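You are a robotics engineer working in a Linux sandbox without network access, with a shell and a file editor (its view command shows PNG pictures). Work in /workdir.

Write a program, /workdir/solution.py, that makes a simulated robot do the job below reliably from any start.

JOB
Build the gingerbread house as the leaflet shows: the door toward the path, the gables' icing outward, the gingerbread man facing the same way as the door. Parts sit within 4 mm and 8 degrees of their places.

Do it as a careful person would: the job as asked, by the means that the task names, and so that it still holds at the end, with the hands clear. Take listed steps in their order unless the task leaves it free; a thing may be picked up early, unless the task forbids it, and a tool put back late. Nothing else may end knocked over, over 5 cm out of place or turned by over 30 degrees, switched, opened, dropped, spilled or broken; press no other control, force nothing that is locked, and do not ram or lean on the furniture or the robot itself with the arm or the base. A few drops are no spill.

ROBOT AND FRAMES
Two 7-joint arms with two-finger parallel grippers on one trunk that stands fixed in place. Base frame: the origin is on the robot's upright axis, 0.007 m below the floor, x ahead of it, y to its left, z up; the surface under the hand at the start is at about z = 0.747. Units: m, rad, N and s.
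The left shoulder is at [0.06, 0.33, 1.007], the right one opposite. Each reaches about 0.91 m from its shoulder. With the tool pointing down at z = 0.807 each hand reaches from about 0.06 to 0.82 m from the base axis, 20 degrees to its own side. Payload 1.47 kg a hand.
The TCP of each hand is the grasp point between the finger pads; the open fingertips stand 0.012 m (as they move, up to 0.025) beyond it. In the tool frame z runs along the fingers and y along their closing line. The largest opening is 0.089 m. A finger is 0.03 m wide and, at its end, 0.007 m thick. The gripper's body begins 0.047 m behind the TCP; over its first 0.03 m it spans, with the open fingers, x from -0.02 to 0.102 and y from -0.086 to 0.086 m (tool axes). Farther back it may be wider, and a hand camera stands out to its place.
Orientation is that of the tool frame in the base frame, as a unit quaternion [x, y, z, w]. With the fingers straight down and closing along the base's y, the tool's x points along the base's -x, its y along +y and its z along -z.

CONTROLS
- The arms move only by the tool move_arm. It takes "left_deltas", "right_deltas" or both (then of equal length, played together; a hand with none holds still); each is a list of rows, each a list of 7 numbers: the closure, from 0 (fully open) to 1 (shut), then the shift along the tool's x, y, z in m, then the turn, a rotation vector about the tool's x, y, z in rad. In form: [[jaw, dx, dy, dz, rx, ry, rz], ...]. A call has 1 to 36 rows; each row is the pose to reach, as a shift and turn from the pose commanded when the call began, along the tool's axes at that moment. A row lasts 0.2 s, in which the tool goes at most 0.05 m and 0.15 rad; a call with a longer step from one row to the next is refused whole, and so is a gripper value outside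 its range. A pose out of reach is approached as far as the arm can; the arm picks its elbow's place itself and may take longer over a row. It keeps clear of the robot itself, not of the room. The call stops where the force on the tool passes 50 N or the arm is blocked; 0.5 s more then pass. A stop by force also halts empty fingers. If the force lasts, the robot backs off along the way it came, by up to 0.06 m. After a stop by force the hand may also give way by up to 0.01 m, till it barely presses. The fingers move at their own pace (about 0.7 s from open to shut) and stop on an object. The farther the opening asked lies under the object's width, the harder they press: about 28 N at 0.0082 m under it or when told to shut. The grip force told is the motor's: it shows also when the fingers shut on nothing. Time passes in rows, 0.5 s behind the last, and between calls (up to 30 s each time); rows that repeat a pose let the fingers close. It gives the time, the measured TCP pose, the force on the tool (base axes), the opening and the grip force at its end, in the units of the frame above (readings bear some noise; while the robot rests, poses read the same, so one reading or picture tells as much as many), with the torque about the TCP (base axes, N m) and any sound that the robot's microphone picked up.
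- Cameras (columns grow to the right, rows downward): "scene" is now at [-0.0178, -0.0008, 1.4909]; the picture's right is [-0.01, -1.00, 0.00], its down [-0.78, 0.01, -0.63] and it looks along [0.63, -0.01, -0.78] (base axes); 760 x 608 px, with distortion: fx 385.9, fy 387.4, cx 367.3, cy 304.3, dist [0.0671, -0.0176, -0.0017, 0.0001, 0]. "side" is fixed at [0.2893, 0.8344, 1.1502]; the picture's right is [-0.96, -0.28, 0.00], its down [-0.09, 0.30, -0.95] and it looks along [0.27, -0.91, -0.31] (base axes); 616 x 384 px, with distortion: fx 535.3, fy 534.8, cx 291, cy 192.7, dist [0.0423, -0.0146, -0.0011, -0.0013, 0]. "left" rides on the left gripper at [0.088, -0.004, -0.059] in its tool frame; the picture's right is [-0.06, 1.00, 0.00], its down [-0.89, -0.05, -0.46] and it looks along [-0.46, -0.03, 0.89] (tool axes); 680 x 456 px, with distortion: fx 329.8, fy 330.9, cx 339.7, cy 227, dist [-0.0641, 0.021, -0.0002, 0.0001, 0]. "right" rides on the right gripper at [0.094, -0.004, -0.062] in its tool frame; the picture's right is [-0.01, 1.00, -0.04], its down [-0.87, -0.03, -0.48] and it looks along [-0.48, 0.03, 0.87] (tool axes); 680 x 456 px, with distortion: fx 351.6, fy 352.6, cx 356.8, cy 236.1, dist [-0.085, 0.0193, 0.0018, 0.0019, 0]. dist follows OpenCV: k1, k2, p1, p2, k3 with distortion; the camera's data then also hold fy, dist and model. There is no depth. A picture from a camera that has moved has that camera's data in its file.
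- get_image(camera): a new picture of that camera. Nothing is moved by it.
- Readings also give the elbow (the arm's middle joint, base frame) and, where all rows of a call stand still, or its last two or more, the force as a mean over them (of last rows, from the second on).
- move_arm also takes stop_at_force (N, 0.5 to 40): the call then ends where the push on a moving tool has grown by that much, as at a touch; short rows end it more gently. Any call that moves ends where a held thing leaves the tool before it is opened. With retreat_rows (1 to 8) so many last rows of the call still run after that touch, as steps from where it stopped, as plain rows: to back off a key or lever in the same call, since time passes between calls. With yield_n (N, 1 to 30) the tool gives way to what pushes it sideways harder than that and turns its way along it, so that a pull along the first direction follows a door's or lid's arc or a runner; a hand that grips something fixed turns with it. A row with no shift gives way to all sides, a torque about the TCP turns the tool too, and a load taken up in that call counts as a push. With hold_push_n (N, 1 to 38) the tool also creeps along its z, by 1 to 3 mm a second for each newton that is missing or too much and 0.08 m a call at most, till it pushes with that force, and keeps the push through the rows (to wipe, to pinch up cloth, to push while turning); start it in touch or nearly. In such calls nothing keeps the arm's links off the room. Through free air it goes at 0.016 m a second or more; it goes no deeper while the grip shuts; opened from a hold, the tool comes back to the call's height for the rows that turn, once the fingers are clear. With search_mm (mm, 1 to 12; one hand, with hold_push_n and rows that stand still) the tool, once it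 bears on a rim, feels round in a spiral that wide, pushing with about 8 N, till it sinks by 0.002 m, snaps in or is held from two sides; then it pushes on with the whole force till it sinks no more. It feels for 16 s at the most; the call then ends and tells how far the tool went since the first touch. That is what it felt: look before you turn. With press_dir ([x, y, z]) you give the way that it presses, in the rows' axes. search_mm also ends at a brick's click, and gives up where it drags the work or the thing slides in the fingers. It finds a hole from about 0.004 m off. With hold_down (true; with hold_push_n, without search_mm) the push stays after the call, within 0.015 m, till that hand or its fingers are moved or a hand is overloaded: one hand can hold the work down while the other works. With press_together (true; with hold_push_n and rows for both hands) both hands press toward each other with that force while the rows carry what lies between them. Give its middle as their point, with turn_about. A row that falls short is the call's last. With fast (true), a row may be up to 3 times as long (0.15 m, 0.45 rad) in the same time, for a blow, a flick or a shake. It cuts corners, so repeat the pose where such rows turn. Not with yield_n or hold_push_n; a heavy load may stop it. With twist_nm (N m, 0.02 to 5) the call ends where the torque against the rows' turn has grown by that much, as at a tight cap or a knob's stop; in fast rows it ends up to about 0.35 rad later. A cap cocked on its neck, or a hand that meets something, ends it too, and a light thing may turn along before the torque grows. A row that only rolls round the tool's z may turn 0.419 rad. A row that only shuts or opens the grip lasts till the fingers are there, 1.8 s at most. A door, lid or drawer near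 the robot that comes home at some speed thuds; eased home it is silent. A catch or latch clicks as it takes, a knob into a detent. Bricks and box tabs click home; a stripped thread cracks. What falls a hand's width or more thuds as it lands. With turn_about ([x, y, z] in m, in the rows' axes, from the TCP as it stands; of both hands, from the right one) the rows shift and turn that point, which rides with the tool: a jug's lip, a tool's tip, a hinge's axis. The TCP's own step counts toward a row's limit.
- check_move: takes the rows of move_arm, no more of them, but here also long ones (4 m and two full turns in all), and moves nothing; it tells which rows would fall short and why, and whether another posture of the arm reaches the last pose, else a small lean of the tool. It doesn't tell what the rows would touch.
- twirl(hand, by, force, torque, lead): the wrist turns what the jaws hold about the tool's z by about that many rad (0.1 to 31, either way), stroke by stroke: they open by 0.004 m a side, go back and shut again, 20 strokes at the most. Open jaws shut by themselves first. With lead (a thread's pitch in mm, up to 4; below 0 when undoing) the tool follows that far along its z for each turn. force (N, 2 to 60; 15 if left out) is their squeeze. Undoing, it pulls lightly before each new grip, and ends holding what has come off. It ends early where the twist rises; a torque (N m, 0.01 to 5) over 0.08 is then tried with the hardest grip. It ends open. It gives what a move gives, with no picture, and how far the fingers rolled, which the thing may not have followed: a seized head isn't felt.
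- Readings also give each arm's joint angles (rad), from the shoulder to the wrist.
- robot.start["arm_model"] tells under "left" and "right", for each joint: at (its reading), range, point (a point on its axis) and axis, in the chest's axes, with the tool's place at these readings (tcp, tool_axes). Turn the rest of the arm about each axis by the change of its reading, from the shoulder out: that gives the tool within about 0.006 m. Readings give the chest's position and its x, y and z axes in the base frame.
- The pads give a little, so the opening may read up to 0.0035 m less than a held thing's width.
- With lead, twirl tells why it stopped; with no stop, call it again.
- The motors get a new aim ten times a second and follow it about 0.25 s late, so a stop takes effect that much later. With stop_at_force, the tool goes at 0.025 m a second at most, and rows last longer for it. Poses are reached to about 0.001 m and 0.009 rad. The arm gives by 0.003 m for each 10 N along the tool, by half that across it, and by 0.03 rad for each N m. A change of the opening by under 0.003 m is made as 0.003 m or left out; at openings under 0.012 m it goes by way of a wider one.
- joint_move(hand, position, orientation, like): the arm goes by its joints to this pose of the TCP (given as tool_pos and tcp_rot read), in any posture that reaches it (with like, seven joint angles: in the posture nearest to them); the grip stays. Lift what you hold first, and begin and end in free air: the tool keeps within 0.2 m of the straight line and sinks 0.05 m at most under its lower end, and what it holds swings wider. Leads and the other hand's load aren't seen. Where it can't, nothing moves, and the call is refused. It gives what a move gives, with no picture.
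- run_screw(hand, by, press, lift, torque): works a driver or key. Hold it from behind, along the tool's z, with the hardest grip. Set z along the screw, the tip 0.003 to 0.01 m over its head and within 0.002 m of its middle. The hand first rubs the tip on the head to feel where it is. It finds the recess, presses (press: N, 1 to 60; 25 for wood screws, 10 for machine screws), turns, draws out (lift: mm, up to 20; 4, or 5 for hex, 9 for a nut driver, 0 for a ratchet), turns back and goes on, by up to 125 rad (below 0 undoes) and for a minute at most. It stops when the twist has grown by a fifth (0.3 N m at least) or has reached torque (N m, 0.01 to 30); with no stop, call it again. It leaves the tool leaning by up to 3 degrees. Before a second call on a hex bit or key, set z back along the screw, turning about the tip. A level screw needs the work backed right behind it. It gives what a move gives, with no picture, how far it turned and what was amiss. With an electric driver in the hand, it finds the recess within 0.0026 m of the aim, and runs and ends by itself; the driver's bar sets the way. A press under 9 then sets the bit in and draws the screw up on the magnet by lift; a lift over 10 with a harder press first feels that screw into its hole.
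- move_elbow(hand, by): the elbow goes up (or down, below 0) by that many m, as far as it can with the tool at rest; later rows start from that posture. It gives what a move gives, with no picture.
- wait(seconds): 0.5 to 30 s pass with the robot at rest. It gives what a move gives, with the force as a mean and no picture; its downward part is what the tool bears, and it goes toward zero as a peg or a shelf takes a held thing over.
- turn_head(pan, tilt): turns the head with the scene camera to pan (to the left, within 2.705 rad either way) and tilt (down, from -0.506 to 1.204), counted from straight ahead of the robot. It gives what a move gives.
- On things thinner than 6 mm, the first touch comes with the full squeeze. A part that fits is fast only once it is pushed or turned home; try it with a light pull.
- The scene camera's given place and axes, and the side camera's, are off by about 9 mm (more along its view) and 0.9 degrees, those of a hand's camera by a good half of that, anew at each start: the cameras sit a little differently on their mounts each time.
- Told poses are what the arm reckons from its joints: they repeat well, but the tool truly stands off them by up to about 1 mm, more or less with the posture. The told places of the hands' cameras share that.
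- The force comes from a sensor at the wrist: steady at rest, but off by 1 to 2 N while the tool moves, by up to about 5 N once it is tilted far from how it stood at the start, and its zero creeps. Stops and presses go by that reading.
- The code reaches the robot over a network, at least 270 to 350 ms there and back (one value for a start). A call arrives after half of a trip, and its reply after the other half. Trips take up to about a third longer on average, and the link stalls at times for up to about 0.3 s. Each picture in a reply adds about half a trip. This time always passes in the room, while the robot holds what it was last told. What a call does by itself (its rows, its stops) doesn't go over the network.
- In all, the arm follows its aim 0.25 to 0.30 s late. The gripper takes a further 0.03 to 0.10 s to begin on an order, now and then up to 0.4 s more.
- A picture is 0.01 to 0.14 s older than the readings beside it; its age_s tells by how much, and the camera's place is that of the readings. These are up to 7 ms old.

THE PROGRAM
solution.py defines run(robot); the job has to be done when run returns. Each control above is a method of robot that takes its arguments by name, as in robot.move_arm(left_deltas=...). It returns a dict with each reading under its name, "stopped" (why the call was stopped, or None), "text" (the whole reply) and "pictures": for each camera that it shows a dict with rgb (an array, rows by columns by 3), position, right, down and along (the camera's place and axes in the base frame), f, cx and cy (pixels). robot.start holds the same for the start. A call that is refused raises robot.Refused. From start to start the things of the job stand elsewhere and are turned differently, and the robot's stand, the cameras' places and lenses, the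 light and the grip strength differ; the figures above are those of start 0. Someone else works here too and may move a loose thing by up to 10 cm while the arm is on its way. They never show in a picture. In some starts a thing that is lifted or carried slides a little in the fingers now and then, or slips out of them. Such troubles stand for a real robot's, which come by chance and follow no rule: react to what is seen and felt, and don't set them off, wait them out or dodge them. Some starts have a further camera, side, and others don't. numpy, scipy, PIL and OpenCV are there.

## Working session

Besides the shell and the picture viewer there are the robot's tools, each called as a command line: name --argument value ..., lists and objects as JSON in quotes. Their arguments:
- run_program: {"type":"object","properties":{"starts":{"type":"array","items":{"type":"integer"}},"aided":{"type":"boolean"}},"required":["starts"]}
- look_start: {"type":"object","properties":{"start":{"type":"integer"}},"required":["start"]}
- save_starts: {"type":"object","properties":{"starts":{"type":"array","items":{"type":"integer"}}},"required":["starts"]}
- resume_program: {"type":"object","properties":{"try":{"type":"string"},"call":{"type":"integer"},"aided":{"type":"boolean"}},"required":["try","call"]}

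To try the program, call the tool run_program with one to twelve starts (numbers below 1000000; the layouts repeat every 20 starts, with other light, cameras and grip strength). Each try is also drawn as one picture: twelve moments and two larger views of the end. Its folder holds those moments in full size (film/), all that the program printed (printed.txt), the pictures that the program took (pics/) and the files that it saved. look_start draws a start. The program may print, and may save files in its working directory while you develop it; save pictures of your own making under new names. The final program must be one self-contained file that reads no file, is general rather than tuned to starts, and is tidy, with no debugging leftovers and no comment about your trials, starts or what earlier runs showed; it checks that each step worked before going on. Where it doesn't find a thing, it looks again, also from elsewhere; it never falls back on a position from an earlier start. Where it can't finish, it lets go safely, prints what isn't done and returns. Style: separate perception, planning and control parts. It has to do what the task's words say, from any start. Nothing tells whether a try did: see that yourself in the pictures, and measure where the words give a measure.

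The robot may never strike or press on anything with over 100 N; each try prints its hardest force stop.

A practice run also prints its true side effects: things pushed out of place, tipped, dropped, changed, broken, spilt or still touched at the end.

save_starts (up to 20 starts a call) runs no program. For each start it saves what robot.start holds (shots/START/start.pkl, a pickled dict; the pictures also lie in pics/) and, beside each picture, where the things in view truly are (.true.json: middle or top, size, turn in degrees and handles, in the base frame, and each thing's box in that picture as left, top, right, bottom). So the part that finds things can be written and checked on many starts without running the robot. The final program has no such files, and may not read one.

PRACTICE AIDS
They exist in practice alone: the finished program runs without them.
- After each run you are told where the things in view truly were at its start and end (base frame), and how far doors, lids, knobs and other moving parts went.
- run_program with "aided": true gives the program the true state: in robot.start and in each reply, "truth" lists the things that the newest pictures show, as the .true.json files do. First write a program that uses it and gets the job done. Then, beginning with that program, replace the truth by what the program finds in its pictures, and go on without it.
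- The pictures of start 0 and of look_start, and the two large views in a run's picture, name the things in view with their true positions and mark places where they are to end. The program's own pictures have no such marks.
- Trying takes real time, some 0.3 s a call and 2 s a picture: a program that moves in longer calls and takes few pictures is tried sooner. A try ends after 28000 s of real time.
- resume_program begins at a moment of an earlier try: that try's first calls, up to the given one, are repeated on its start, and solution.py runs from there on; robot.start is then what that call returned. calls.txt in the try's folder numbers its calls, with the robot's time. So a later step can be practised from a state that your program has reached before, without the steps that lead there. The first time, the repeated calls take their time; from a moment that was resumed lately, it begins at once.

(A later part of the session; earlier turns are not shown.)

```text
left_ft_torque: [-0.05, 0.0, -0.01]
left_width: 0.0076
left_gripper_force: 28.1
left_joint angles: [0.223, 0.367, 0.445, 1.52, -0.157, 1.288, 0.784]
left_elbow: [0.201, 0.275, 1.263]
left hand out of reach, approached as far as the arm can: row 2 (row 2: the arm would meet the other arm; short by 0.006 m and 0.035 rad)
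right_tool_pos: [0.6764, -0.0164, 0.9679]
right_tcp_rot: [0.614, 0.789, 0.002, 0.0]
right_wrist_force: [0.2, -0.2, 0.3]
right_ft_torque: [0.03, 0.03, 0.01]
right_width: 0.046
right_gripper_force: 0.1
right_joint angles: [0.4, 1.079, 0.353, 0.398, -0.311, 1.682, -1.285]
right_elbow: [0.312, -0.204, 1.102]
left joints allow a turn about the tool's z of: [4.189, -2.443]
chest position: [-0.0001, -0.0002, 1.0071]
chest axes: [[1.0, 0.0, 0.0], [0.0, 1.0, 0.0], [0.0, 0.0, 1.0]]
head pan, tilt: [-0.075, 0.892]
Traceback (most recent call last):
  File "solution.py", line 134, in run
    a.go(up(P,.004),step=.003,tag='in',stop_at_force=6)
    ~~~~^^^^^^^^^^^^^^^^^^^^^^^^^^^^^^^^^^^^^^^^^^^^^^^
  File "solution.py", line 57, in go
    return s.send(P,tag,**kw)
           ~~~~~~^^^^^^^^^^^^
  File "solution.py", line 31, in send
    rep=s.r.move_arm(**{s.side+'_deltas':rows},**kw);s.take(rep)
Refused: row 1 steps farther than a row can; nothing moved

start 11: the program ran to its end; ended at 357 s after 205 calls; force stops 0; side effects: gb roof1 broken; picture: runs/006_start11/film.png
truly, at the start (base frame, m): house base middle [0.514, -0.006, 0.761], turned -100.0 degrees; door gable middle [0.587, 0.221, 0.81], turned -101.0 degrees; window gable middle [0.523, 0.234, 0.81], turned -101.0 degrees; side wall middle [0.413, 0.256, 0.792], turned 79.0 degrees; roof panel middle [0.389, -0.214, 0.771], turned 3.0 degrees; side wall middle [0.466, 0.245, 0.792], turned 79.0 degrees; roof panel middle [0.519, -0.252, 0.771], turned 161.0 degrees; gingerbread chimney middle [0.321, -0.29, 0.778], turned 48.0 degrees; gingerbread tree middle [0.353, 0.225, 0.795], turned -98.0 degrees; gingerbread man middle [0.37, 0.307, 0.792], turned -102.0 degrees; peppermint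 stick middle [0.434, -0.309, 0.785], turned 111.0 degrees; peppermint stick middle [0.495, -0.332, 0.785], turned 161.0 degrees; gingerbread board middle [0.474, 0.244, 0.759], turned -101.0 degrees; roof board middle [0.429, -0.261, 0.76], turned -97.0 degrees; gingerbread leaflet middle [0.772, -0.011, 0.882], turned -102.0 degrees
truly, at the end (base frame, m): house base middle [0.514, -0.006, 0.761], turned -100.0 degrees; door gable middle [0.496, -0.003, 0.811], turned -100.0 degrees; window gable middle [0.592, -0.02, 0.811], turned 80.0 degrees; side wall middle [0.553, 0.034, 0.793], turned 170.0 degrees; roof panel middle [0.556, 0.025, 0.854], turned -100.0 degrees; side wall middle [0.537, -0.057, 0.793], turned 170.0 degrees; roof panel middle [0.542, -0.05, 0.854], turned -100.0 degrees; gingerbread chimney middle [0.546, -0.012, 0.885], turned -100.0 degrees; gingerbread tree middle [0.501, 0.09, 0.796], turned -100.0 degrees; gingerbread man middle [0.435, -0.085, 0.77], turned -100.0 degrees; peppermint stick middle [0.45, 0.042, 0.786], turned -100.0 degrees; peppermint stick middle [0.438, -0.029, 0.786], turned -99.0 degrees; roof board middle [0.428, -0.263, 0.76], turned -98.0 degrees; gingerbread board middle [0.473, 0.244, 0.759], turned -101.0 degrees
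eat err [-0.2  0.5  2.6] [-6. -2. -6.] f [1.1 1.7 0.7] w 0.0115 27.3 q [-0.1  0.7  0.9  1.9 -0.7  0.9 -0.2] stopped in row 7 (right hand): the force on the tool changed by as much as was asked; the commanded pose now lies on the row's line, as far along as the tool got 
t319 right grip open err [-0.2 -1.1  0. ] [ 1. -2. -0.] f [ 0.4 -0.2  0.3] w 0.0283 0.0 q [-0.1  0.7  0.9  1.9 -0.7  0.9 -0.2]  
t321 right out err [-0.4 -1.7 -0.2] [0. 0. 0.] f [0.4 0.  0.1] w 0.0283 0.0 q [-0.1  0.6  1.   1.9 -0.6  1.  -0.2]  
   PLACED [-0.  1.  1.] tilt 0 yaw 0.0
===== peppermint stick
plan -0.0 (0, 0, 0)
t326 right to part err [-2.  -0.7  0.3] [-1. -6.  2.] f [0.6 0.  0.4] w 0.0283 0.0 q [-1.   0.   1.   2.3 -0.   0.8  0.3]  
t328 right hover err [-1.5 -1.1  0.5] [-1. -4.  2.] f [ 0.5 -0.2  0.4] w 0.0283 0.0 q [-1.   0.1  1.   2.3 -0.1  0.8  0.4]  
t329 right hover err [-1.9 -1.2 -0.1] [-1. -4.  4.] f [ 0.6 -0.1  0.1] w 0.0283 0.1 q [-1.   0.1  1.   2.3 -0.1  0.8  0.4]  
t331 right down err [-2.2 -1.1  0.2] [-3. -4.  4.] f [ 0.6 -0.3  0.3] w 0.0283 0.0 q [-1.   0.2  0.9  2.4 -0.3  0.7  0.5]  
t332 right grip  err [-2.3 -1.3  0.2] [-3. -4.  4.] f [ 0.7 -0.1  0. ] w 0.0115 27.5 q [-1.   0.2  0.9  2.4 -0.3  0.7  0.5]  
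t334 right lift err [-2.2 -1.3 -0.3] [-1. -4.  4.] f [ 0.5  0.1 -0.3] w 0.0115 28.0 q [-1.   0.1  1.   2.3 -0.2  0.7  0.4]  
   INHAND [-1. -2. -0.] tilt 0 exp 0 dyaw 1
t340 right carry err [-0.  -1.8  0.9] [ 1. -4.  5.] f [0.6 0.1 0. ] w 0.0112 28.0 q [-0.4  0.3  1.1  2.1 -0.4  0.9 -0.4]  
   INHAND [ 2. -0. -0.] tilt 0 exp 0 dyaw 1
t343 right above err [-0.6 -1.4  0.1] [ 1. -4.  5.] f [0.6 0.1 0.4] w 0.0112 27.4 q [-0.3  0.4  1.   2.1 -0.5  0.8 -0.4]  
t346 right in err [-0.3 -1.2  0.5] [ 1. -4.  5.] f [ 0.9 -0.1  0.2] w 0.0112 28.3 q [-0.3  0.4  1.   2.2 -0.5  0.8 -0.4]  
t348 right seat err [-0.3 -1.3  2.1] [-0. -3.  7.] f [ 0.4 -0.6  0.8] w 0.0112 28.1 q [-0.2  0.4  1.   2.2 -0.5  0.8 -0.3] stopped in row 7 (right hand): the force on the tool changed by as much as was asked; the commanded pose now lies on the row's line, as far along as the tool got 
t350 right grip open err [-0.5  0.1 -0.5] [ 0. -0.  0.] f [0.5 0.  0.7] w 0.0281 0.2 q [-0.2  0.4  1.   2.2 -0.5  0.8 -0.3]  
t352 right out err [-0.2  0.3 -0.5] [ 0. -0. -0.] f [ 0.8 -0.2 -0.1] w 0.0281 0.1 q [-0.3  0.3  1.1  2.1 -0.4  0.9 -0.4]  
   PLACED [-0.  1. -0.] tilt 0 yaw 1.0
t356 right park err [ 1.5 -0.6 -1.9] [1. 2. 0.] f [ 0.8  0.  -0.1] w 0.0281 0.0 q [-0.6 -0.5  0.1  2.3  0.1  1.4 -2.6]

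start 13: the program crashed; ended at 248 s after 142 calls; force stops 0; side effects: gb man is still touched; picture: runs/006_start13/film.png
truly, at the start (base frame, m): house base middle [0.599, 0.057, 0.749], turned -92.0 degrees; door gable middle [0.526, 0.283, 0.799], turned 93.0 degrees; window gable middle [0.573, 0.29, 0.799], turned -90.0 degrees; side wall middle [0.414, 0.278, 0.78], turned 93.0 degrees; roof panel middle [0.417, -0.146, 0.76], turned 27.0 degrees; side wall middle [0.443, 0.293, 0.78], turned 106.0 degrees; roof panel middle [0.571, -0.183, 0.76], turned 91.0 degrees; gingerbread chimney middle [0.466, -0.261, 0.767], turned -138.0 degrees; gingerbread tree middle [0.363, 0.234, 0.783], turned 91.0 degrees; gingerbread man middle [0.359, 0.318, 0.78], turned 93.0 degrees; peppermint stick middle [0.515, -0.298, 0.774], turned 151.0 degrees; peppermint stick middle [0.57, -0.304, 0.774], turned 20.0 degrees; roof board middle [0.511, -0.22, 0.749], turned -93.0 degrees; gingerbread board middle [0.476, 0.281, 0.747], turned -87.0 degrees
truly, at the end (base frame, m): house base middle [0.6, 0.057, 0.749], turned -92.0 degrees; door gable middle [0.573, 0.058, 0.8], turned -92.0 degrees; window gable middle [0.679, 0.054, 0.8], turned 89.0 degrees; side wall middle [0.631, 0.102, 0.781], turned 178.0 degrees; roof panel middle [0.63, 0.094, 0.842], turned -92.0 degrees; side wall middle [0.628, -0.025, 0.758], turned 178.0 degrees; roof panel middle [0.63, 0.018, 0.842], turned -92.0 degrees; gingerbread chimney middle [0.632, 0.056, 0.874], turned -92.0 degrees; gingerbread tree middle [0.363, 0.234, 0.783], turned 91.0 degrees; gingerbread man middle [0.501, 0.08, 0.952], turned -37.0 degrees; peppermint stick middle [0.515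, -0.298, 0.774], turned 151.0 degrees; peppermint stick middle [0.57, -0.304, 0.774], turned 20.0 degrees; gingerbread leaflet middle [0.857, -0.011, 0.87], turned -97.0 degrees; gingerbread board middle [0.476, 0.281, 0.747], turned -87.0 degrees; roof board middle [0.511, -0.22, 0.749], turned -93.0 degrees
w 0.0237 0.2 q [-1.1 -1.   1.2  2.7  1.   1.2  0.9]  
t236 left hover err [-0.5  0.3 -2.1] [-1. -4. -7.] f [-0.1  0.1  0. ] w 0.0237 0.0 q [-1.1 -1.   1.2  2.7  1.   1.2  0.9]  
t238 left down err [ 0.   0.1 -2.1] [-1. -4. -7.] f [ 0.2 -0.1 -0.1] w 0.0237 0.0 q [-1.2 -0.9  1.3  2.7  1.1  1.1  0.9]  
t240 left grip  err [ 0.   0.1 -2. ] [-1. -4. -7.] f [ 0.  -0.2  0. ] w 0.0075 27.6 q [-1.2 -0.9  1.3  2.7  1.1  1.1  0.9]  
t241 left lift err [-0.7  0.4 -1.6] [-1. -4. -7.] f [ 0.2 -0.1 -0.3] w 0.0075 27.5 q [-1.1 -1.   1.2  2.7  1.   1.1  0.9]  
   INHAND [ 1. -0.  1.] tilt 1 exp 0 dyaw 0
time: 247.4
left_tool_pos: [0.5003, 0.0781, 0.9857]
left_tcp_rot: [0.947, -0.322, 0.003, 0.002]
left_wrist_force: [-0.1, -0.4, 0.3]
left_ft_torque: [0.06, -0.01, -0.01]
left_width: 0.0075
left_gripper_force: 28.0
left_joint angles: [-1.433, -0.37, 1.787, 1.845, 0.387, 1.232, -0.419]
left_elbow: [0.095, 0.2081, 1.2759]
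left hand out of reach, approached as far as the arm can: row 24 (row 24: the arm would meet the other arm; short by 0.004 m and 0.035 rad)
right_tool_pos: [0.6302, 0.0551, 0.9762]
right_tcp_rot: [0.719, 0.695, 0.002, -0.002]
right_wrist_force: [-0.4, 0.2, -0.4]
right_ft_torque: [-0.01, -0.06, 0.01]
right_width: 0.0456
right_gripper_force: 0.1
right_joint angles: [0.534, 1.063, 0.286, 0.394, -0.248, 1.695, -0.892]
right_elbow: [0.2939, -0.174, 1.105]
left joints allow a turn about the tool's z of: [2.793, -2.094]
chest position: [0.0001, -0.0002, 1.0069]
chest axes: [[1.0, 0.0, 0.0], [0.0, 1.0, 0.0001], [0.0, -0.0001, 1.0]]
head pan, tilt: [0.082, 0.941]
Traceback (most recent call last):
  File "solution.py", line 130, in run
    a.transit(up(P,.05),zs+.24,'carry');inhand()
    ~~~~~~~~~^^^^^^^^^^^^^^^^^^^^^^^^^^
  File "solution.py", line 62, in transit
    s.go(a,b,B,tag=tag)
    ~~~~^^^^^^^^^^^^^^^
  File "solution.py", line 57, in go
    return s.send(P,tag,**kw)
           ~~~~~~^^^^^^^^^^^^
  File "solution.py", line 31, in send
    rep=s.r.move_arm(**{s.side+'_deltas':rows},**kw);s.take(rep)
Refused: row 1 steps farther than a row can; nothing moved

start 17: the program ran to its end; ended at 405 s after 207 calls; force stops 0; side effects: none; picture: runs/006_start17/film.png
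truly, at the start (base frame, m): house base middle [0.551, -0.01, 0.749], turned -7.0 degrees; door gable middle [0.516, 0.233, 0.799], turned 95.0 degrees; window gable middle [0.581, 0.238, 0.799], turned -85.0 degrees; side wall middle [0.405, 0.224, 0.78], turned 95.0 degrees; roof panel middle [0.462, -0.247, 0.76], turned 99.0 degrees; side wall middle [0.459, 0.228, 0.78], turned 95.0 degrees; roof panel middle [0.618, -0.284, 0.76], turned 98.0 degrees; gingerbread chimney middle [0.445, -0.347, 0.767], turned 167.0 degrees; gingerbread tree middle [0.355, 0.178, 0.783], turned 95.0 degrees; gingerbread man middle [0.349, 0.261, 0.78], turned 94.0 degrees; peppermint stick middle [0.544, -0.36, 0.774], turned 69.0 degrees; peppermint stick middle [0.595, -0.373, 0.774], turned 81.0 degrees; gingerbread board middle [0.467, 0.229, 0.747], turned -85.0 degrees; roof board middle [0.543, -0.298, 0.749], turned -90.0 degrees; gingerbread leaflet middle [0.815, 0.021, 0.87], turned -86.0 degrees
truly, at the end (base frame, m): house base middle [0.551, -0.01, 0.749], turned -7.0 degrees; door gable middle [0.549, -0.029, 0.8], turned -7.0 degrees; window gable middle [0.561, 0.068, 0.8], turned 173.0 degrees; side wall middle [0.509, 0.026, 0.781], turned 83.0 degrees; roof panel middle [0.517, 0.027, 0.842], turned 173.0 degrees; side wall middle [0.601, 0.015, 0.781], turned 83.0 degrees; roof panel middle [0.594, 0.025, 0.842], turned -7.0 degrees; gingerbread chimney middle [0.555, 0.023, 0.874], turned -7.0 degrees; gingerbread tree middle [0.456, -0.028, 0.784], turned -7.0 degrees; gingerbread man middle [0.639, -0.051, 0.781], turned -7.0 degrees; peppermint stick middle [0.532, -0.085, 0.762], turned 125.0 degrees; peppermint stick middle [0.579, -0.086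, 0.775], turned -9.0 degrees; roof board middle [0.542, -0.298, 0.749], turned -90.0 degrees; gingerbread board middle [0.467, 0.229, 0.747], turned -86.0 degrees
 f [-0.1 -0.2  0.8] w 0.0111 19.9 q [-0.3  0.5  0.9  2.  -0.5  0.8 -2.1] stopped in row 6 (right hand): the force on the tool changed by as much as was asked; the commanded pose now lies on the row's line, as far along as the tool got 
t357 right grip open err [-0.1 -0.2  0. ] [ 0.  0. -0.] f [-0.1 -0.1  0.4] w 0.0279 0.1 q [-0.3  0.5  0.9  2.  -0.5  0.8 -2.1]  
t358 right out err [ 0.4 -0.8 -0.4] [-0. -0.  0.] f [ 0.2 -0.3  0.3] w 0.0279 0.0 q [-0.4  0.4  1.   2.  -0.4  0.9 -2.2]  
   PLACED [ 26.  -5. -12.] tilt 109 yaw 131.0
===== peppermint stick
plan 1.18 (0, 0, 0)
t370 right to part err [ 1.9  0.4 -0.5] [ -3.  -3. -10.] f [0.1 0.  0.7] w 0.0279 0.2 q [-0.4  0.4  0.4  1.9 -0.2  0.9  1.8]  
t371 right hover err [ 1.2  0.4 -0.4] [ -3.  -3. -10.] f [-0.3  0.1  0.5] w 0.0279 0.1 q [-0.4  0.4  0.4  1.9 -0.2  0.9  1.8]  
t373 right hover err [ 1.2  0.3 -0.5] [ -3.  -3. -10.] f [-0.4 -0.1  0.4] w 0.0279 0.0 q [-0.4  0.4  0.4  1.9 -0.2  0.9  1.8]  
t375 right down err [ 1.6  0.5 -1.5] [ -5.  -4. -10.] f [-0.3 -0.4  0.5] w 0.0279 0.0 q [-0.4  0.5  0.3  2.  -0.2  0.8  1.8]  
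t376 right grip  err [ 1.5  0.3 -1.3] [-3. -3. -1.] f [-0.1 -0.1  0.4] w 0.0115 19.6 q [-0.4  0.5  0.3  2.  -0.2  0.8  1.8]  
t378 right lift err [ 1.   0.1 -0.6] [-3. -3.  0.] f [-0.3  0.   0. ] w 0.0115 20.0 q [-0.4  0.4  0.3  1.9 -0.2  0.8  1.8]  
   INHAND [2. 0. 1.] tilt 1 exp 0 dyaw 0
t390 right carry err [-0.3  0.9 -0.5] [-2.  2. -4.] f [-0.1 -0.2  0.5] w 0.0115 19.9 q [-0.4  0.7  1.   1.7 -0.7  1.1 -2.2]  
   INHAND [-1. -1.  1.] tilt 1 exp 0 dyaw 0
t393 right above err [-0.5  0.4  0. ] [-2.  4. -2.] f [ 0.  -0.1  0.4] w 0.0115 20.3 q [-0.3  0.8  1.   1.7 -0.7  1.  -2.1]  
t395 right in err [ 0.8 -1.  -0.1] [-0. -2. -2.] f [ 2.2 -1.7  0.5] w 0.0115 20.1 q [-0.3  0.8  0.9  1.7 -0.7  1.  -2.1]  
t397 right seat err [ 0.8 -0.5  3.9] [-0. -6. -0.] f [ 2.4 -0.5  0.6] w 0.0115 20.0 q [-0.3  0.8  0.9  1.8 -0.8  1.  -2.1] stopped in row 4 (right hand): the force on the tool changed by as much as was asked; the commanded pose now lies on the row's line, as far along as the tool got 
t399 right grip open err [-0.8  1.1 -0.1] [ 1. 10. -0.] f [-0.1 -0.2  0.3] w 0.0275 0.1 q [-0.3  0.8  0.9  1.7 -0.7  1.  -2.1]  
t400 right out err [-0.5  0.2  0. ] [ 1. 10. -0.] f [-0.1 -0.1  0.3] w 0.0275 0.1 q [-0.4  0.7  1.   1.7 -0.7  1.1 -2.2]  
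   PLACED [ 1. -0.  1.] tilt 0 yaw -2.0
t405 right park err [ 2.5 -1.   0.8] [10.  6. -2.] f [-0.1  0.2  0.3] w 0.0275 0.0 q [-2.3  0.9  2.4  2.2 -0.6  1.6 -1.9]

start 19: the program ran to its end; ended at 382 s after 207 calls; force stops 0; side effects: none; picture: runs/006_start19/film.png
truly, at the start (base frame, m): house base middle [0.577, -0.04, 0.756], turned -165.0 degrees; door gable middle [0.658, 0.205, 0.805], turned 91.0 degrees; window gable middle [0.593, 0.204, 0.805], turned -89.0 degrees; side wall middle [0.481, 0.202, 0.787], turned 91.0 degrees; roof panel middle [0.46, -0.239, 0.766], turned -114.0 degrees; side wall middle [0.535, 0.203, 0.787], turned 91.0 degrees; roof panel middle [0.605, -0.275, 0.766], turned -98.0 degrees; gingerbread chimney middle [0.441, -0.313, 0.773], turned 43.0 degrees; gingerbread tree middle [0.429, 0.159, 0.79], turned 91.0 degrees; gingerbread man middle [0.445, 0.224, 0.787], turned 94.0 degrees; peppermint stick middle [0.49, -0.358, 0.78], turned 42.0 degrees; peppermint stick middle [0.597, -0.353, 0.78], turned 165.0 degrees; roof board middle [0.52, -0.298, 0.755], turned -102.0 degrees; gingerbread board middle [0.543, 0.203, 0.754], turned -89.0 degrees
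truly, at the end (base frame, m): house base middle [0.577, -0.04, 0.756], turned -165.0 degrees; door gable middle [0.571, -0.022, 0.806], turned -165.0 degrees; window gable middle [0.597, -0.117, 0.806], turned 15.0 degrees; side wall middle [0.629, -0.058, 0.788], turned -75.0 degrees; roof panel middle [0.622, -0.063, 0.849], turned -165.0 degrees; side wall middle [0.54, -0.082, 0.788], turned 105.0 degrees; roof panel middle [0.549, -0.086, 0.849], turned -165.0 degrees; gingerbread chimney middle [0.586, -0.075, 0.88], turned -165.0 degrees; gingerbread tree middle [0.657, 0.013, 0.791], turned -165.0 degrees; gingerbread man middle [0.479, -0.034, 0.788], turned -165.0 degrees; peppermint stick middle [0.593, 0.039, 0.781], turned -166.0 degrees; peppermint stick middle [0.523, 0.021, 0.781], turned -163.0 degrees; roof board middle [0.52, -0.298, 0.755], turned -102.0 degrees; gingerbread board middle [0.541, 0.203, 0.754], turned -89.0 degrees
t seat err [-1.2  0.4  4.8] [-6.  1. -1.] f [0.6 1.1 1.7] w 0.0115 28.5 q [ 0.5  0.8  0.1  1.4 -0.1  1.   0.4] stopped in row 4 (right hand): the force on the tool changed by as much as was asked; the commanded pose now lies on the row's line, as far along as the tool got 
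t345 right grip open err [ 0.  -0.1  0.1] [ 0.  0. -0.] f [0.1 0.2 0.3] w 0.0285 0.0 q [ 0.5  0.8  0.1  1.4 -0.1  1.   0.4]  
t347 right out err [-0.3 -0.9 -0.2] [2. 0. 0.] f [-0.1  0.1 -0.5] w 0.0285 0.1 q [ 0.5  0.7  0.1  1.3 -0.1  1.1  0.4]  
   PLACED [ 0. -0. -0.] tilt 0 yaw -1.0
===== peppermint stick
plan 0.0 (0, 0, 0)
t352 right to part err [ 1.4 -0.5 -0.2] [ 4. -1. -5.] f [-0.1  0.2  0.2] w 0.0285 0.0 q [ 0.1  0.3 -0.1  1.9  0.1  0.9  0.2]  
t353 right hover err [ 0.8 -0.3 -0.6] [ 4. -1. -5.] f [-0.3  0.3  0.1] w 0.0285 0.1 q [ 0.1  0.4 -0.1  1.9  0.1  0.9  0.2]  
t355 right hover err [ 1.5 -0.3 -0.9] [ 4. -1. -5.] f [-0.3  0.1  0.2] w 0.0285 0.0 q [ 0.1  0.4 -0.1  1.9  0.1  0.9  0.2]  
t357 right down err [ 1.1 -0.4 -0.9] [ 4. -1. -5.] f [-0.2  0.3  0.3] w 0.0285 0.0 q [ 0.1  0.4 -0.1  1.9  0.1  0.8  0.2]  
t358 right grip  err [ 1.3 -0.5 -0.7] [ 4. -1. -5.] f [-0.5  0.1  0.3] w 0.0115 28.0 q [ 0.1  0.4 -0.1  2.   0.1  0.8  0.2]  
t360 right lift err [ 1.5 -0.5 -0.5] [ 4. -1. -5.] f [-0.3  0.1  0. ] w 0.0115 27.5 q [ 0.1  0.4 -0.1  1.9  0.1  0.8  0.2]  
   INHAND [-0.  0. -1.] tilt 1 exp 0 dyaw 0
t365 right carry err [-0.3 -0.7  0.1] [ 2.  0. -5.] f [-0.3  0.2  0.4] w 0.0115 28.6 q [ 0.5  0.5  0.2  1.7 -0.1  1.   0.4]  
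   INHAND [ 0. -1. -0.] tilt 0 exp 0 dyaw 0
t368 right above err [-0.3 -0.9  0. ] [ 2. -2. -5.] f [-0.3  0.1  0.3] w 0.0115 28.0 q [ 0.5  0.5  0.2  1.7 -0.1  0.9  0.4]  
t370 right in err [0.3 0.2 1.1] [ 5.  5. -5.] f [1.7 2.1 1.1] w 0.0115 28.4 q [ 0.5  0.5  0.2  1.8 -0.1  0.8  0.5]  
t372 right seat err [0.1 0.2 5.9] [ 1. 10. -5.] f [0.3 2.2 1.2] w 0.0115 28.3 q [ 0.5  0.5  0.2  1.8 -0.1  0.8  0.5] stopped in row 5 (right hand): the force on the tool changed by as much as was asked; the commanded pose now lies on the row's line, as far along as the tool got 
t374 right grip open err [-0.4 -1.  -0.4] [ 5. -9.  0.] f [-0.3  0.2  0.1] w 0.028 0.1 q [ 0.5  0.5  0.2  1.8 -0.1  0.8  0.4]  
t376 right out err [ 0.2 -0.9 -0.4] [ 5. -7.  0.] f [-0.4  0.2  0.2] w 0.028 0.1 q [ 0.5  0.5  0.2  1.7 -0.1  1.   0.4]  
   PLACED [ 0. -1. -0.] tilt 0 yaw 2.0
t382 right park err [ 2.3 -0.5  2.4] [7. 8. 3.] f [-0.3  0.5  0.1] w 0.028 0.0 q [ 0.2 -0.6 -0.4  2.3 -0.2  1.4 -2.2]
```

```bash
cd /workdir; ls; ls runs dev; cat dev/proto.py
```

```text
dev
pics
runs
shots
solution.py
start0
tab.py
dev:
base.py
geo0.py
m2.py
m3.py
m4.py
m_base.py
meas.py
pbase.pkl
pbase2.pkl
pleft.pkl
proto.py
sheet.py

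runs:
002_start9
003_start9
004_start9
005_start9
006_start1
006_start10
006_start11
006_start13
006_start17
006_start19
006_start2
006_start3
006_start4
006_start6
006_start7
006_start8
import numpy as np, cv2, pickle
from scipy.spatial.transform import Rotation as Rot
def Rz(a): return Rot.from_rotvec([0,0,a]).as_matrix()
def Ry(a): return Rot.from_rotvec([0,a,0]).as_matrix()
def Rx(a): return Rot.from_rotvec([a,0,0]).as_matrix()
DOWN=np.diag([-1.,1,-1]); D=np.radians
def unit(v): return np.asarray(v,float)/np.linalg.norm(v)
def pose(R=np.eye(3),p=(0,0,0)):
    T=np.eye(4);T[:3,:3]=R;T[:3,3]=p;return T
inv=np.linalg.inv
def up(T,h): return pose(p=(0,0,h))@T
class Arm:
    def __init__(s,robot,side):
        s.r=robot;s.side=side;s.jaw=0.;s.take(robot.start);s.C=s.T.copy();s.log=[];s.S=np.array([.06,.33 if side=='left' else -.33,1.007])
    def take(s,rep):
        s.rep=rep
        s.T=pose(Rot.from_quat(rep[s.side+'_tcp_rot']).as_matrix(),rep[s.side+'_tool_pos'])
        s.q=np.array(rep[s.side+'_joint angles']);s.w=rep[s.side+'_width'];s.f=np.array(rep[s.side+'_wrist_force'])
    def frame(s,p,z):
        v=p-0.2468*z-s.S;u=unit(v-(v@z)*z);return u,np.cross(z,u),np.linalg.norm(v-0.076*u)
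    def roll(s,T):
        u,v,_=s.frame(T[:3,3],T[:3,2]);return np.arctan2(T[:3,0]@v,T[:3,0]@u)
    def cost(s,T):
        r=s.frame(T[:3,3],T[:3,2])[2]
        return max(0,r-0.60)*50+max(0,r-.635)*500+max(0,0.22-r)*50+max(0,abs(s.roll(T))-2.5)*5+max(0,abs(s.roll(T))-2.8)*50+(1+T[2,2])*3
    def send(s,Ts,tag='',**kw):
        for k in range(0,len(Ts),36):
            rows=[]
            for T in Ts[k:k+36]:
                d=inv(s.C)@T;rows.append([s.jaw,*map(float,d[:3,3]),*map(float,Rot.from_matrix(d[:3,:3]).as_rotvec())])
            rep=s.r.move_arm(**{s.side+'_deltas':rows},**kw);s.take(rep)
            s.C=Ts[k:k+36][-1].copy()
            if rep['stopped'] or np.linalg.norm((s.C-s.T)[:3,3])>.004:
                s.C=s.T.copy()
                if not rep['stopped']: print(rep['text'])
            else: s.log.append((tag,s.C.copy(),s.T.copy(),s.q))
            if rep['stopped']: break
        e=inv(Ts[-1])@s.T
        print(f"t{rep['time']:.0f}",s.side,tag,'err',((s.T-Ts[-1])[:3,3]*1000).round(1),(Rot.from_matrix(e[:3,:3]).as_rotvec()*1000).round(0),'f',s.f,'w',s.w,rep[s.side+'_gripper_force'],'q',s.q.round(1),rep['stopped'] or '',[l for l in rep['text'].split('\n') if 'sound' in l.lower() or 'heard' in l.lower()] or '')
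        return rep
    def path(s,A,B,step,turn=0.13):
        r0,r1=s.roll(A),s.roll(B)
        if A is s.C:
            j=s.q[6]*(-1 if s.side=='left' else 1)
            r0+=2*np.pi*round((j-r0)/(2*np.pi))
        n=1
        while True:
            Ts=[A]
            for t in np.arange(1,n+1)/n:
                p=A[:3,3]*(1-t)+B[:3,3]*t;z=unit(A[:3,2]*(1-t)+B[:3,2]*t);u,v,_=s.frame(p,z);r=r0*(1-t)+r1*t
                x=u*np.cos(r)+v*np.sin(r);Ts.append(pose(np.array([x,np.cross(z,x),z]).T,p))
            if abs(r1-r0)/n<2*turn and all(np.linalg.norm((a-b)[:3,3])<=step and Rot.from_matrix(a[:3,:3].T@b[:3,:3]).magnitude()<=turn for a,b in zip(Ts,Ts[1:])): return Ts[1:]
            n+=1
    def go(s,*Ts,step=0.04,tag='',**kw):
        P=[];A=s.C
        for B in Ts: P+=s.path(A,B,step);A=B
        return s.send(P,tag,**kw)
    def grip(s,w,tag=''):
        s.jaw=float(np.clip(1-w/0.089,0,1));return s.send([s.C]*2,'grip '+tag)
    def transit(s,B,H,tag=''):
        a=s.C.copy();a[2,3]=max(a[2,3],H);b=B.copy();b[2,3]=max(b[2,3],H)
        s.go(a,b,B,tag=tag)
def run(robot):
    A={k:Arm(robot,k) for k in('left','right')}
    known={}
    def truth(cam='scene'):
        return robot.get_image(camera=cam)['truth']
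    H={'gingerbread chimney':.041,'roof panel':.027,'house base':.024}
    def Tof(t):
        return pose(Rz(D(t['yaw'])),[*t['centre'][:2],t['foot_top_z'][0]+(.010 if t['name']=='house base' else 0)])
    def park(a): a.transit(pose(Rz(D(60 if a.side=='left' else -60))@DOWN,[.36,.45*np.sign(a.S[1]),1.05]),1.0,'park')
    for a in A.values(): park(a)
    T0=truth();things={}
    for t in T0: things.setdefault(t['name'],[]).append(t)
    def fresh(t,a):
        c=[u for u in truth(a.side) if u['name']==t['name']]
        c=[u for u in c if np.linalg.norm(np.subtract(u['centre'],t['centre']))<0.12]
        if not c: print('NOT SEEN',t['name']);return t
        u=min(c,key=lambda u:np.linalg.norm(np.subtract(u['centre'],t['centre'])))
        if np.linalg.norm(np.subtract(u['centre'],t['centre']))>0.002: print('MOVED',t,u)
        return u
    base=things['house base'][0]
    c35,s35=np.cos(D(35)),np.sin(D(35))
    def roofT(sg): return pose(Rz(0 if sg>0 else np.pi),[0,.031,0])@pose(Ry(D(35)),[0,0,.105])@pose(p=(.0726-.0355-.0008,0,0))
    steps=[('door gable',0,'left',pose(p=(0,-.018,0)),0),('window gable',0,'left',pose(Rz(np.pi),(0,.080,0)),0),
      ('side wall',0,'left',pose(Rz(np.pi/2),(-.047,.031,0)),1),('side wall',1,'left',pose(Rz(np.pi/2),(.047,.031,0)),1),
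      ('roof panel',0,'right',roofT(-1),1),('roof panel',1,'right',roofT(1),1),('gingerbread chimney',0,'right',pose(p=(0,.031,.1036)),1),
      ('gingerbread man',0,'left',pose(p=(.092,-.03,0)),0),('gingerbread tree',0,'left',pose(p=(-.092,-.03,0)),1),
      ('peppermint stick',0,'right',pose(p=(-.036,-.072,0)),2),('peppermint stick',1,'right',pose(p=(.036,-.072,0)),2)]
    last=None
    for name,k,side,G,sym in steps:
        a=A[side];t=things[name][k]
        print('=====',name)
        if t['tilt']>8: print('skip tilted');continue
        if last and last is not a: park(last)
        last=a
        tip={'door gable':.075,'window gable':.075,'side wall':.045,'roof panel':.0105,'gingerbread chimney':.022,'gingerbread man':.045,'gingerbread tree':.048,'peppermint stick':.033}[name]
        opening={'roof panel':.034,'gingerbread chimney':.046,'peppermint stick':.028}.get(name,.024)
        best=None;B=Tof(base)
        for gy in ((0,180) if name not in('roof panel','peppermint stick') else (0,90,180,270)):
          for tilt in ((0,-15,15,-30,30) if 'gable' in name or 'wall' in name else (-35,-18,0,18,35) if name=='roof panel' and gy%180==0 else (0,)):
            g=pose(Rz(D(gy))@Ry(D(tilt))@DOWN,(0,0,tip+.005))@pose(p=(0,0,-.0245+.005))
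            if name=='roof panel' and tilt:
                g=pose(Rz(D(gy)),(0,0,tip))@pose(p=(-np.sign(tilt)*-.004,0,0))@pose(Ry(D(tilt))@DOWN)@pose(p=(np.sign(tilt)*.015,0,-.0245))
            for sy in ((0,),(0,180),(0,))[sym]:
                goal=G@pose(Rz(D(sy)));P=B@goal@g
                if name=='peppermint stick':
                    goal=G@pose(Rz(D(-gy)));P=B@goal@g
                if name in('gingerbread man','gingerbread tree') and (inv(B)@P)[0,0]*G[0,3]<0: continue
                c=a.cost(Tof(t)@g)+a.cost(P)+a.cost(up(P,.06))+a.cost(P@pose(p=(0,0,-.05)))
                if best is None or c<best[0]: best=(c,g,goal,gy,tilt,sy)
        c,g,goal=best[:3];print('plan',round(c,2),best[3:])
        zs=B[2,3]
        a.jaw=1-opening/.089
        a.transit(up(Tof(t)@g,.06),zs+.22,'to part')
        t=fresh(t,a);P=Tof(t)@g
        a.go(up(P,.04),tag='hover');t=fresh(t,a);P=Tof(t)@g;a.go(up(P,.039),tag='hover')
        a.go(P,step=.015,tag='down')
        a.grip(0)
        ginv=inv(Tof(t))@a.T
        a.go(up(a.C,.03),step=.01,tag='lift')
        def inhand():
            c=[u for u in truth(a.side) if u['name']==name]
            e=(a.T@inv(ginv));cen=(e@[0,0,t['size'][2]/2,1])[:3]
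            if c:
                u=min(c,key=lambda u:np.linalg.norm(u['centre']-cen));print('   INHAND',((u['centre']-cen)*1000).round(0),'tilt',u['tilt'],'exp',round(np.degrees(np.arccos(min(1,e[2,2])))),'dyaw',round((u['yaw']-np.degrees(np.arctan2(e[1,0],e[0,0]))+180)%360-180))
            else: print('   INHAND not seen')
        P=B@goal@g
        inhand()
        a.transit(up(P,.05),zs+.24,'carry');inhand()
        if a.w<.004: print('LOST');truth();continue
        base=fresh(base,a);P=Tof(base)@goal@g
        a.go(up(P,.022),step=.015,tag='above',stop_at_force=8)
        a.go(up(P,.004),step=.003,tag='in',stop_at_force=6)
        a.go(up(P,-.002),step=.001,tag='seat',stop_at_force=3) if not a.rep['stopped'] else None
        a.grip(opening,'open')
        a.go(a.C@pose(p=(0,0,-.05)),step=.015,tag='out')
        c=[u for u in truth(a.side) if u['name']==name];cen=(Tof(base)@goal@[0,0,t['size'][2]/2,1])[:3]
        if c:
            u=min(c,key=lambda u:np.linalg.norm(u['centre']-cen));print('   PLACED',(Tof(base)[:3,:3].T@(u['centre']-cen)*1000).round(0),'tilt',u['tilt'],'yaw',u['yaw']-base['yaw'])
    park(last)
    pickle.dump({k:a.log for k,a in A.items()},open('log.pkl','wb'))
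```

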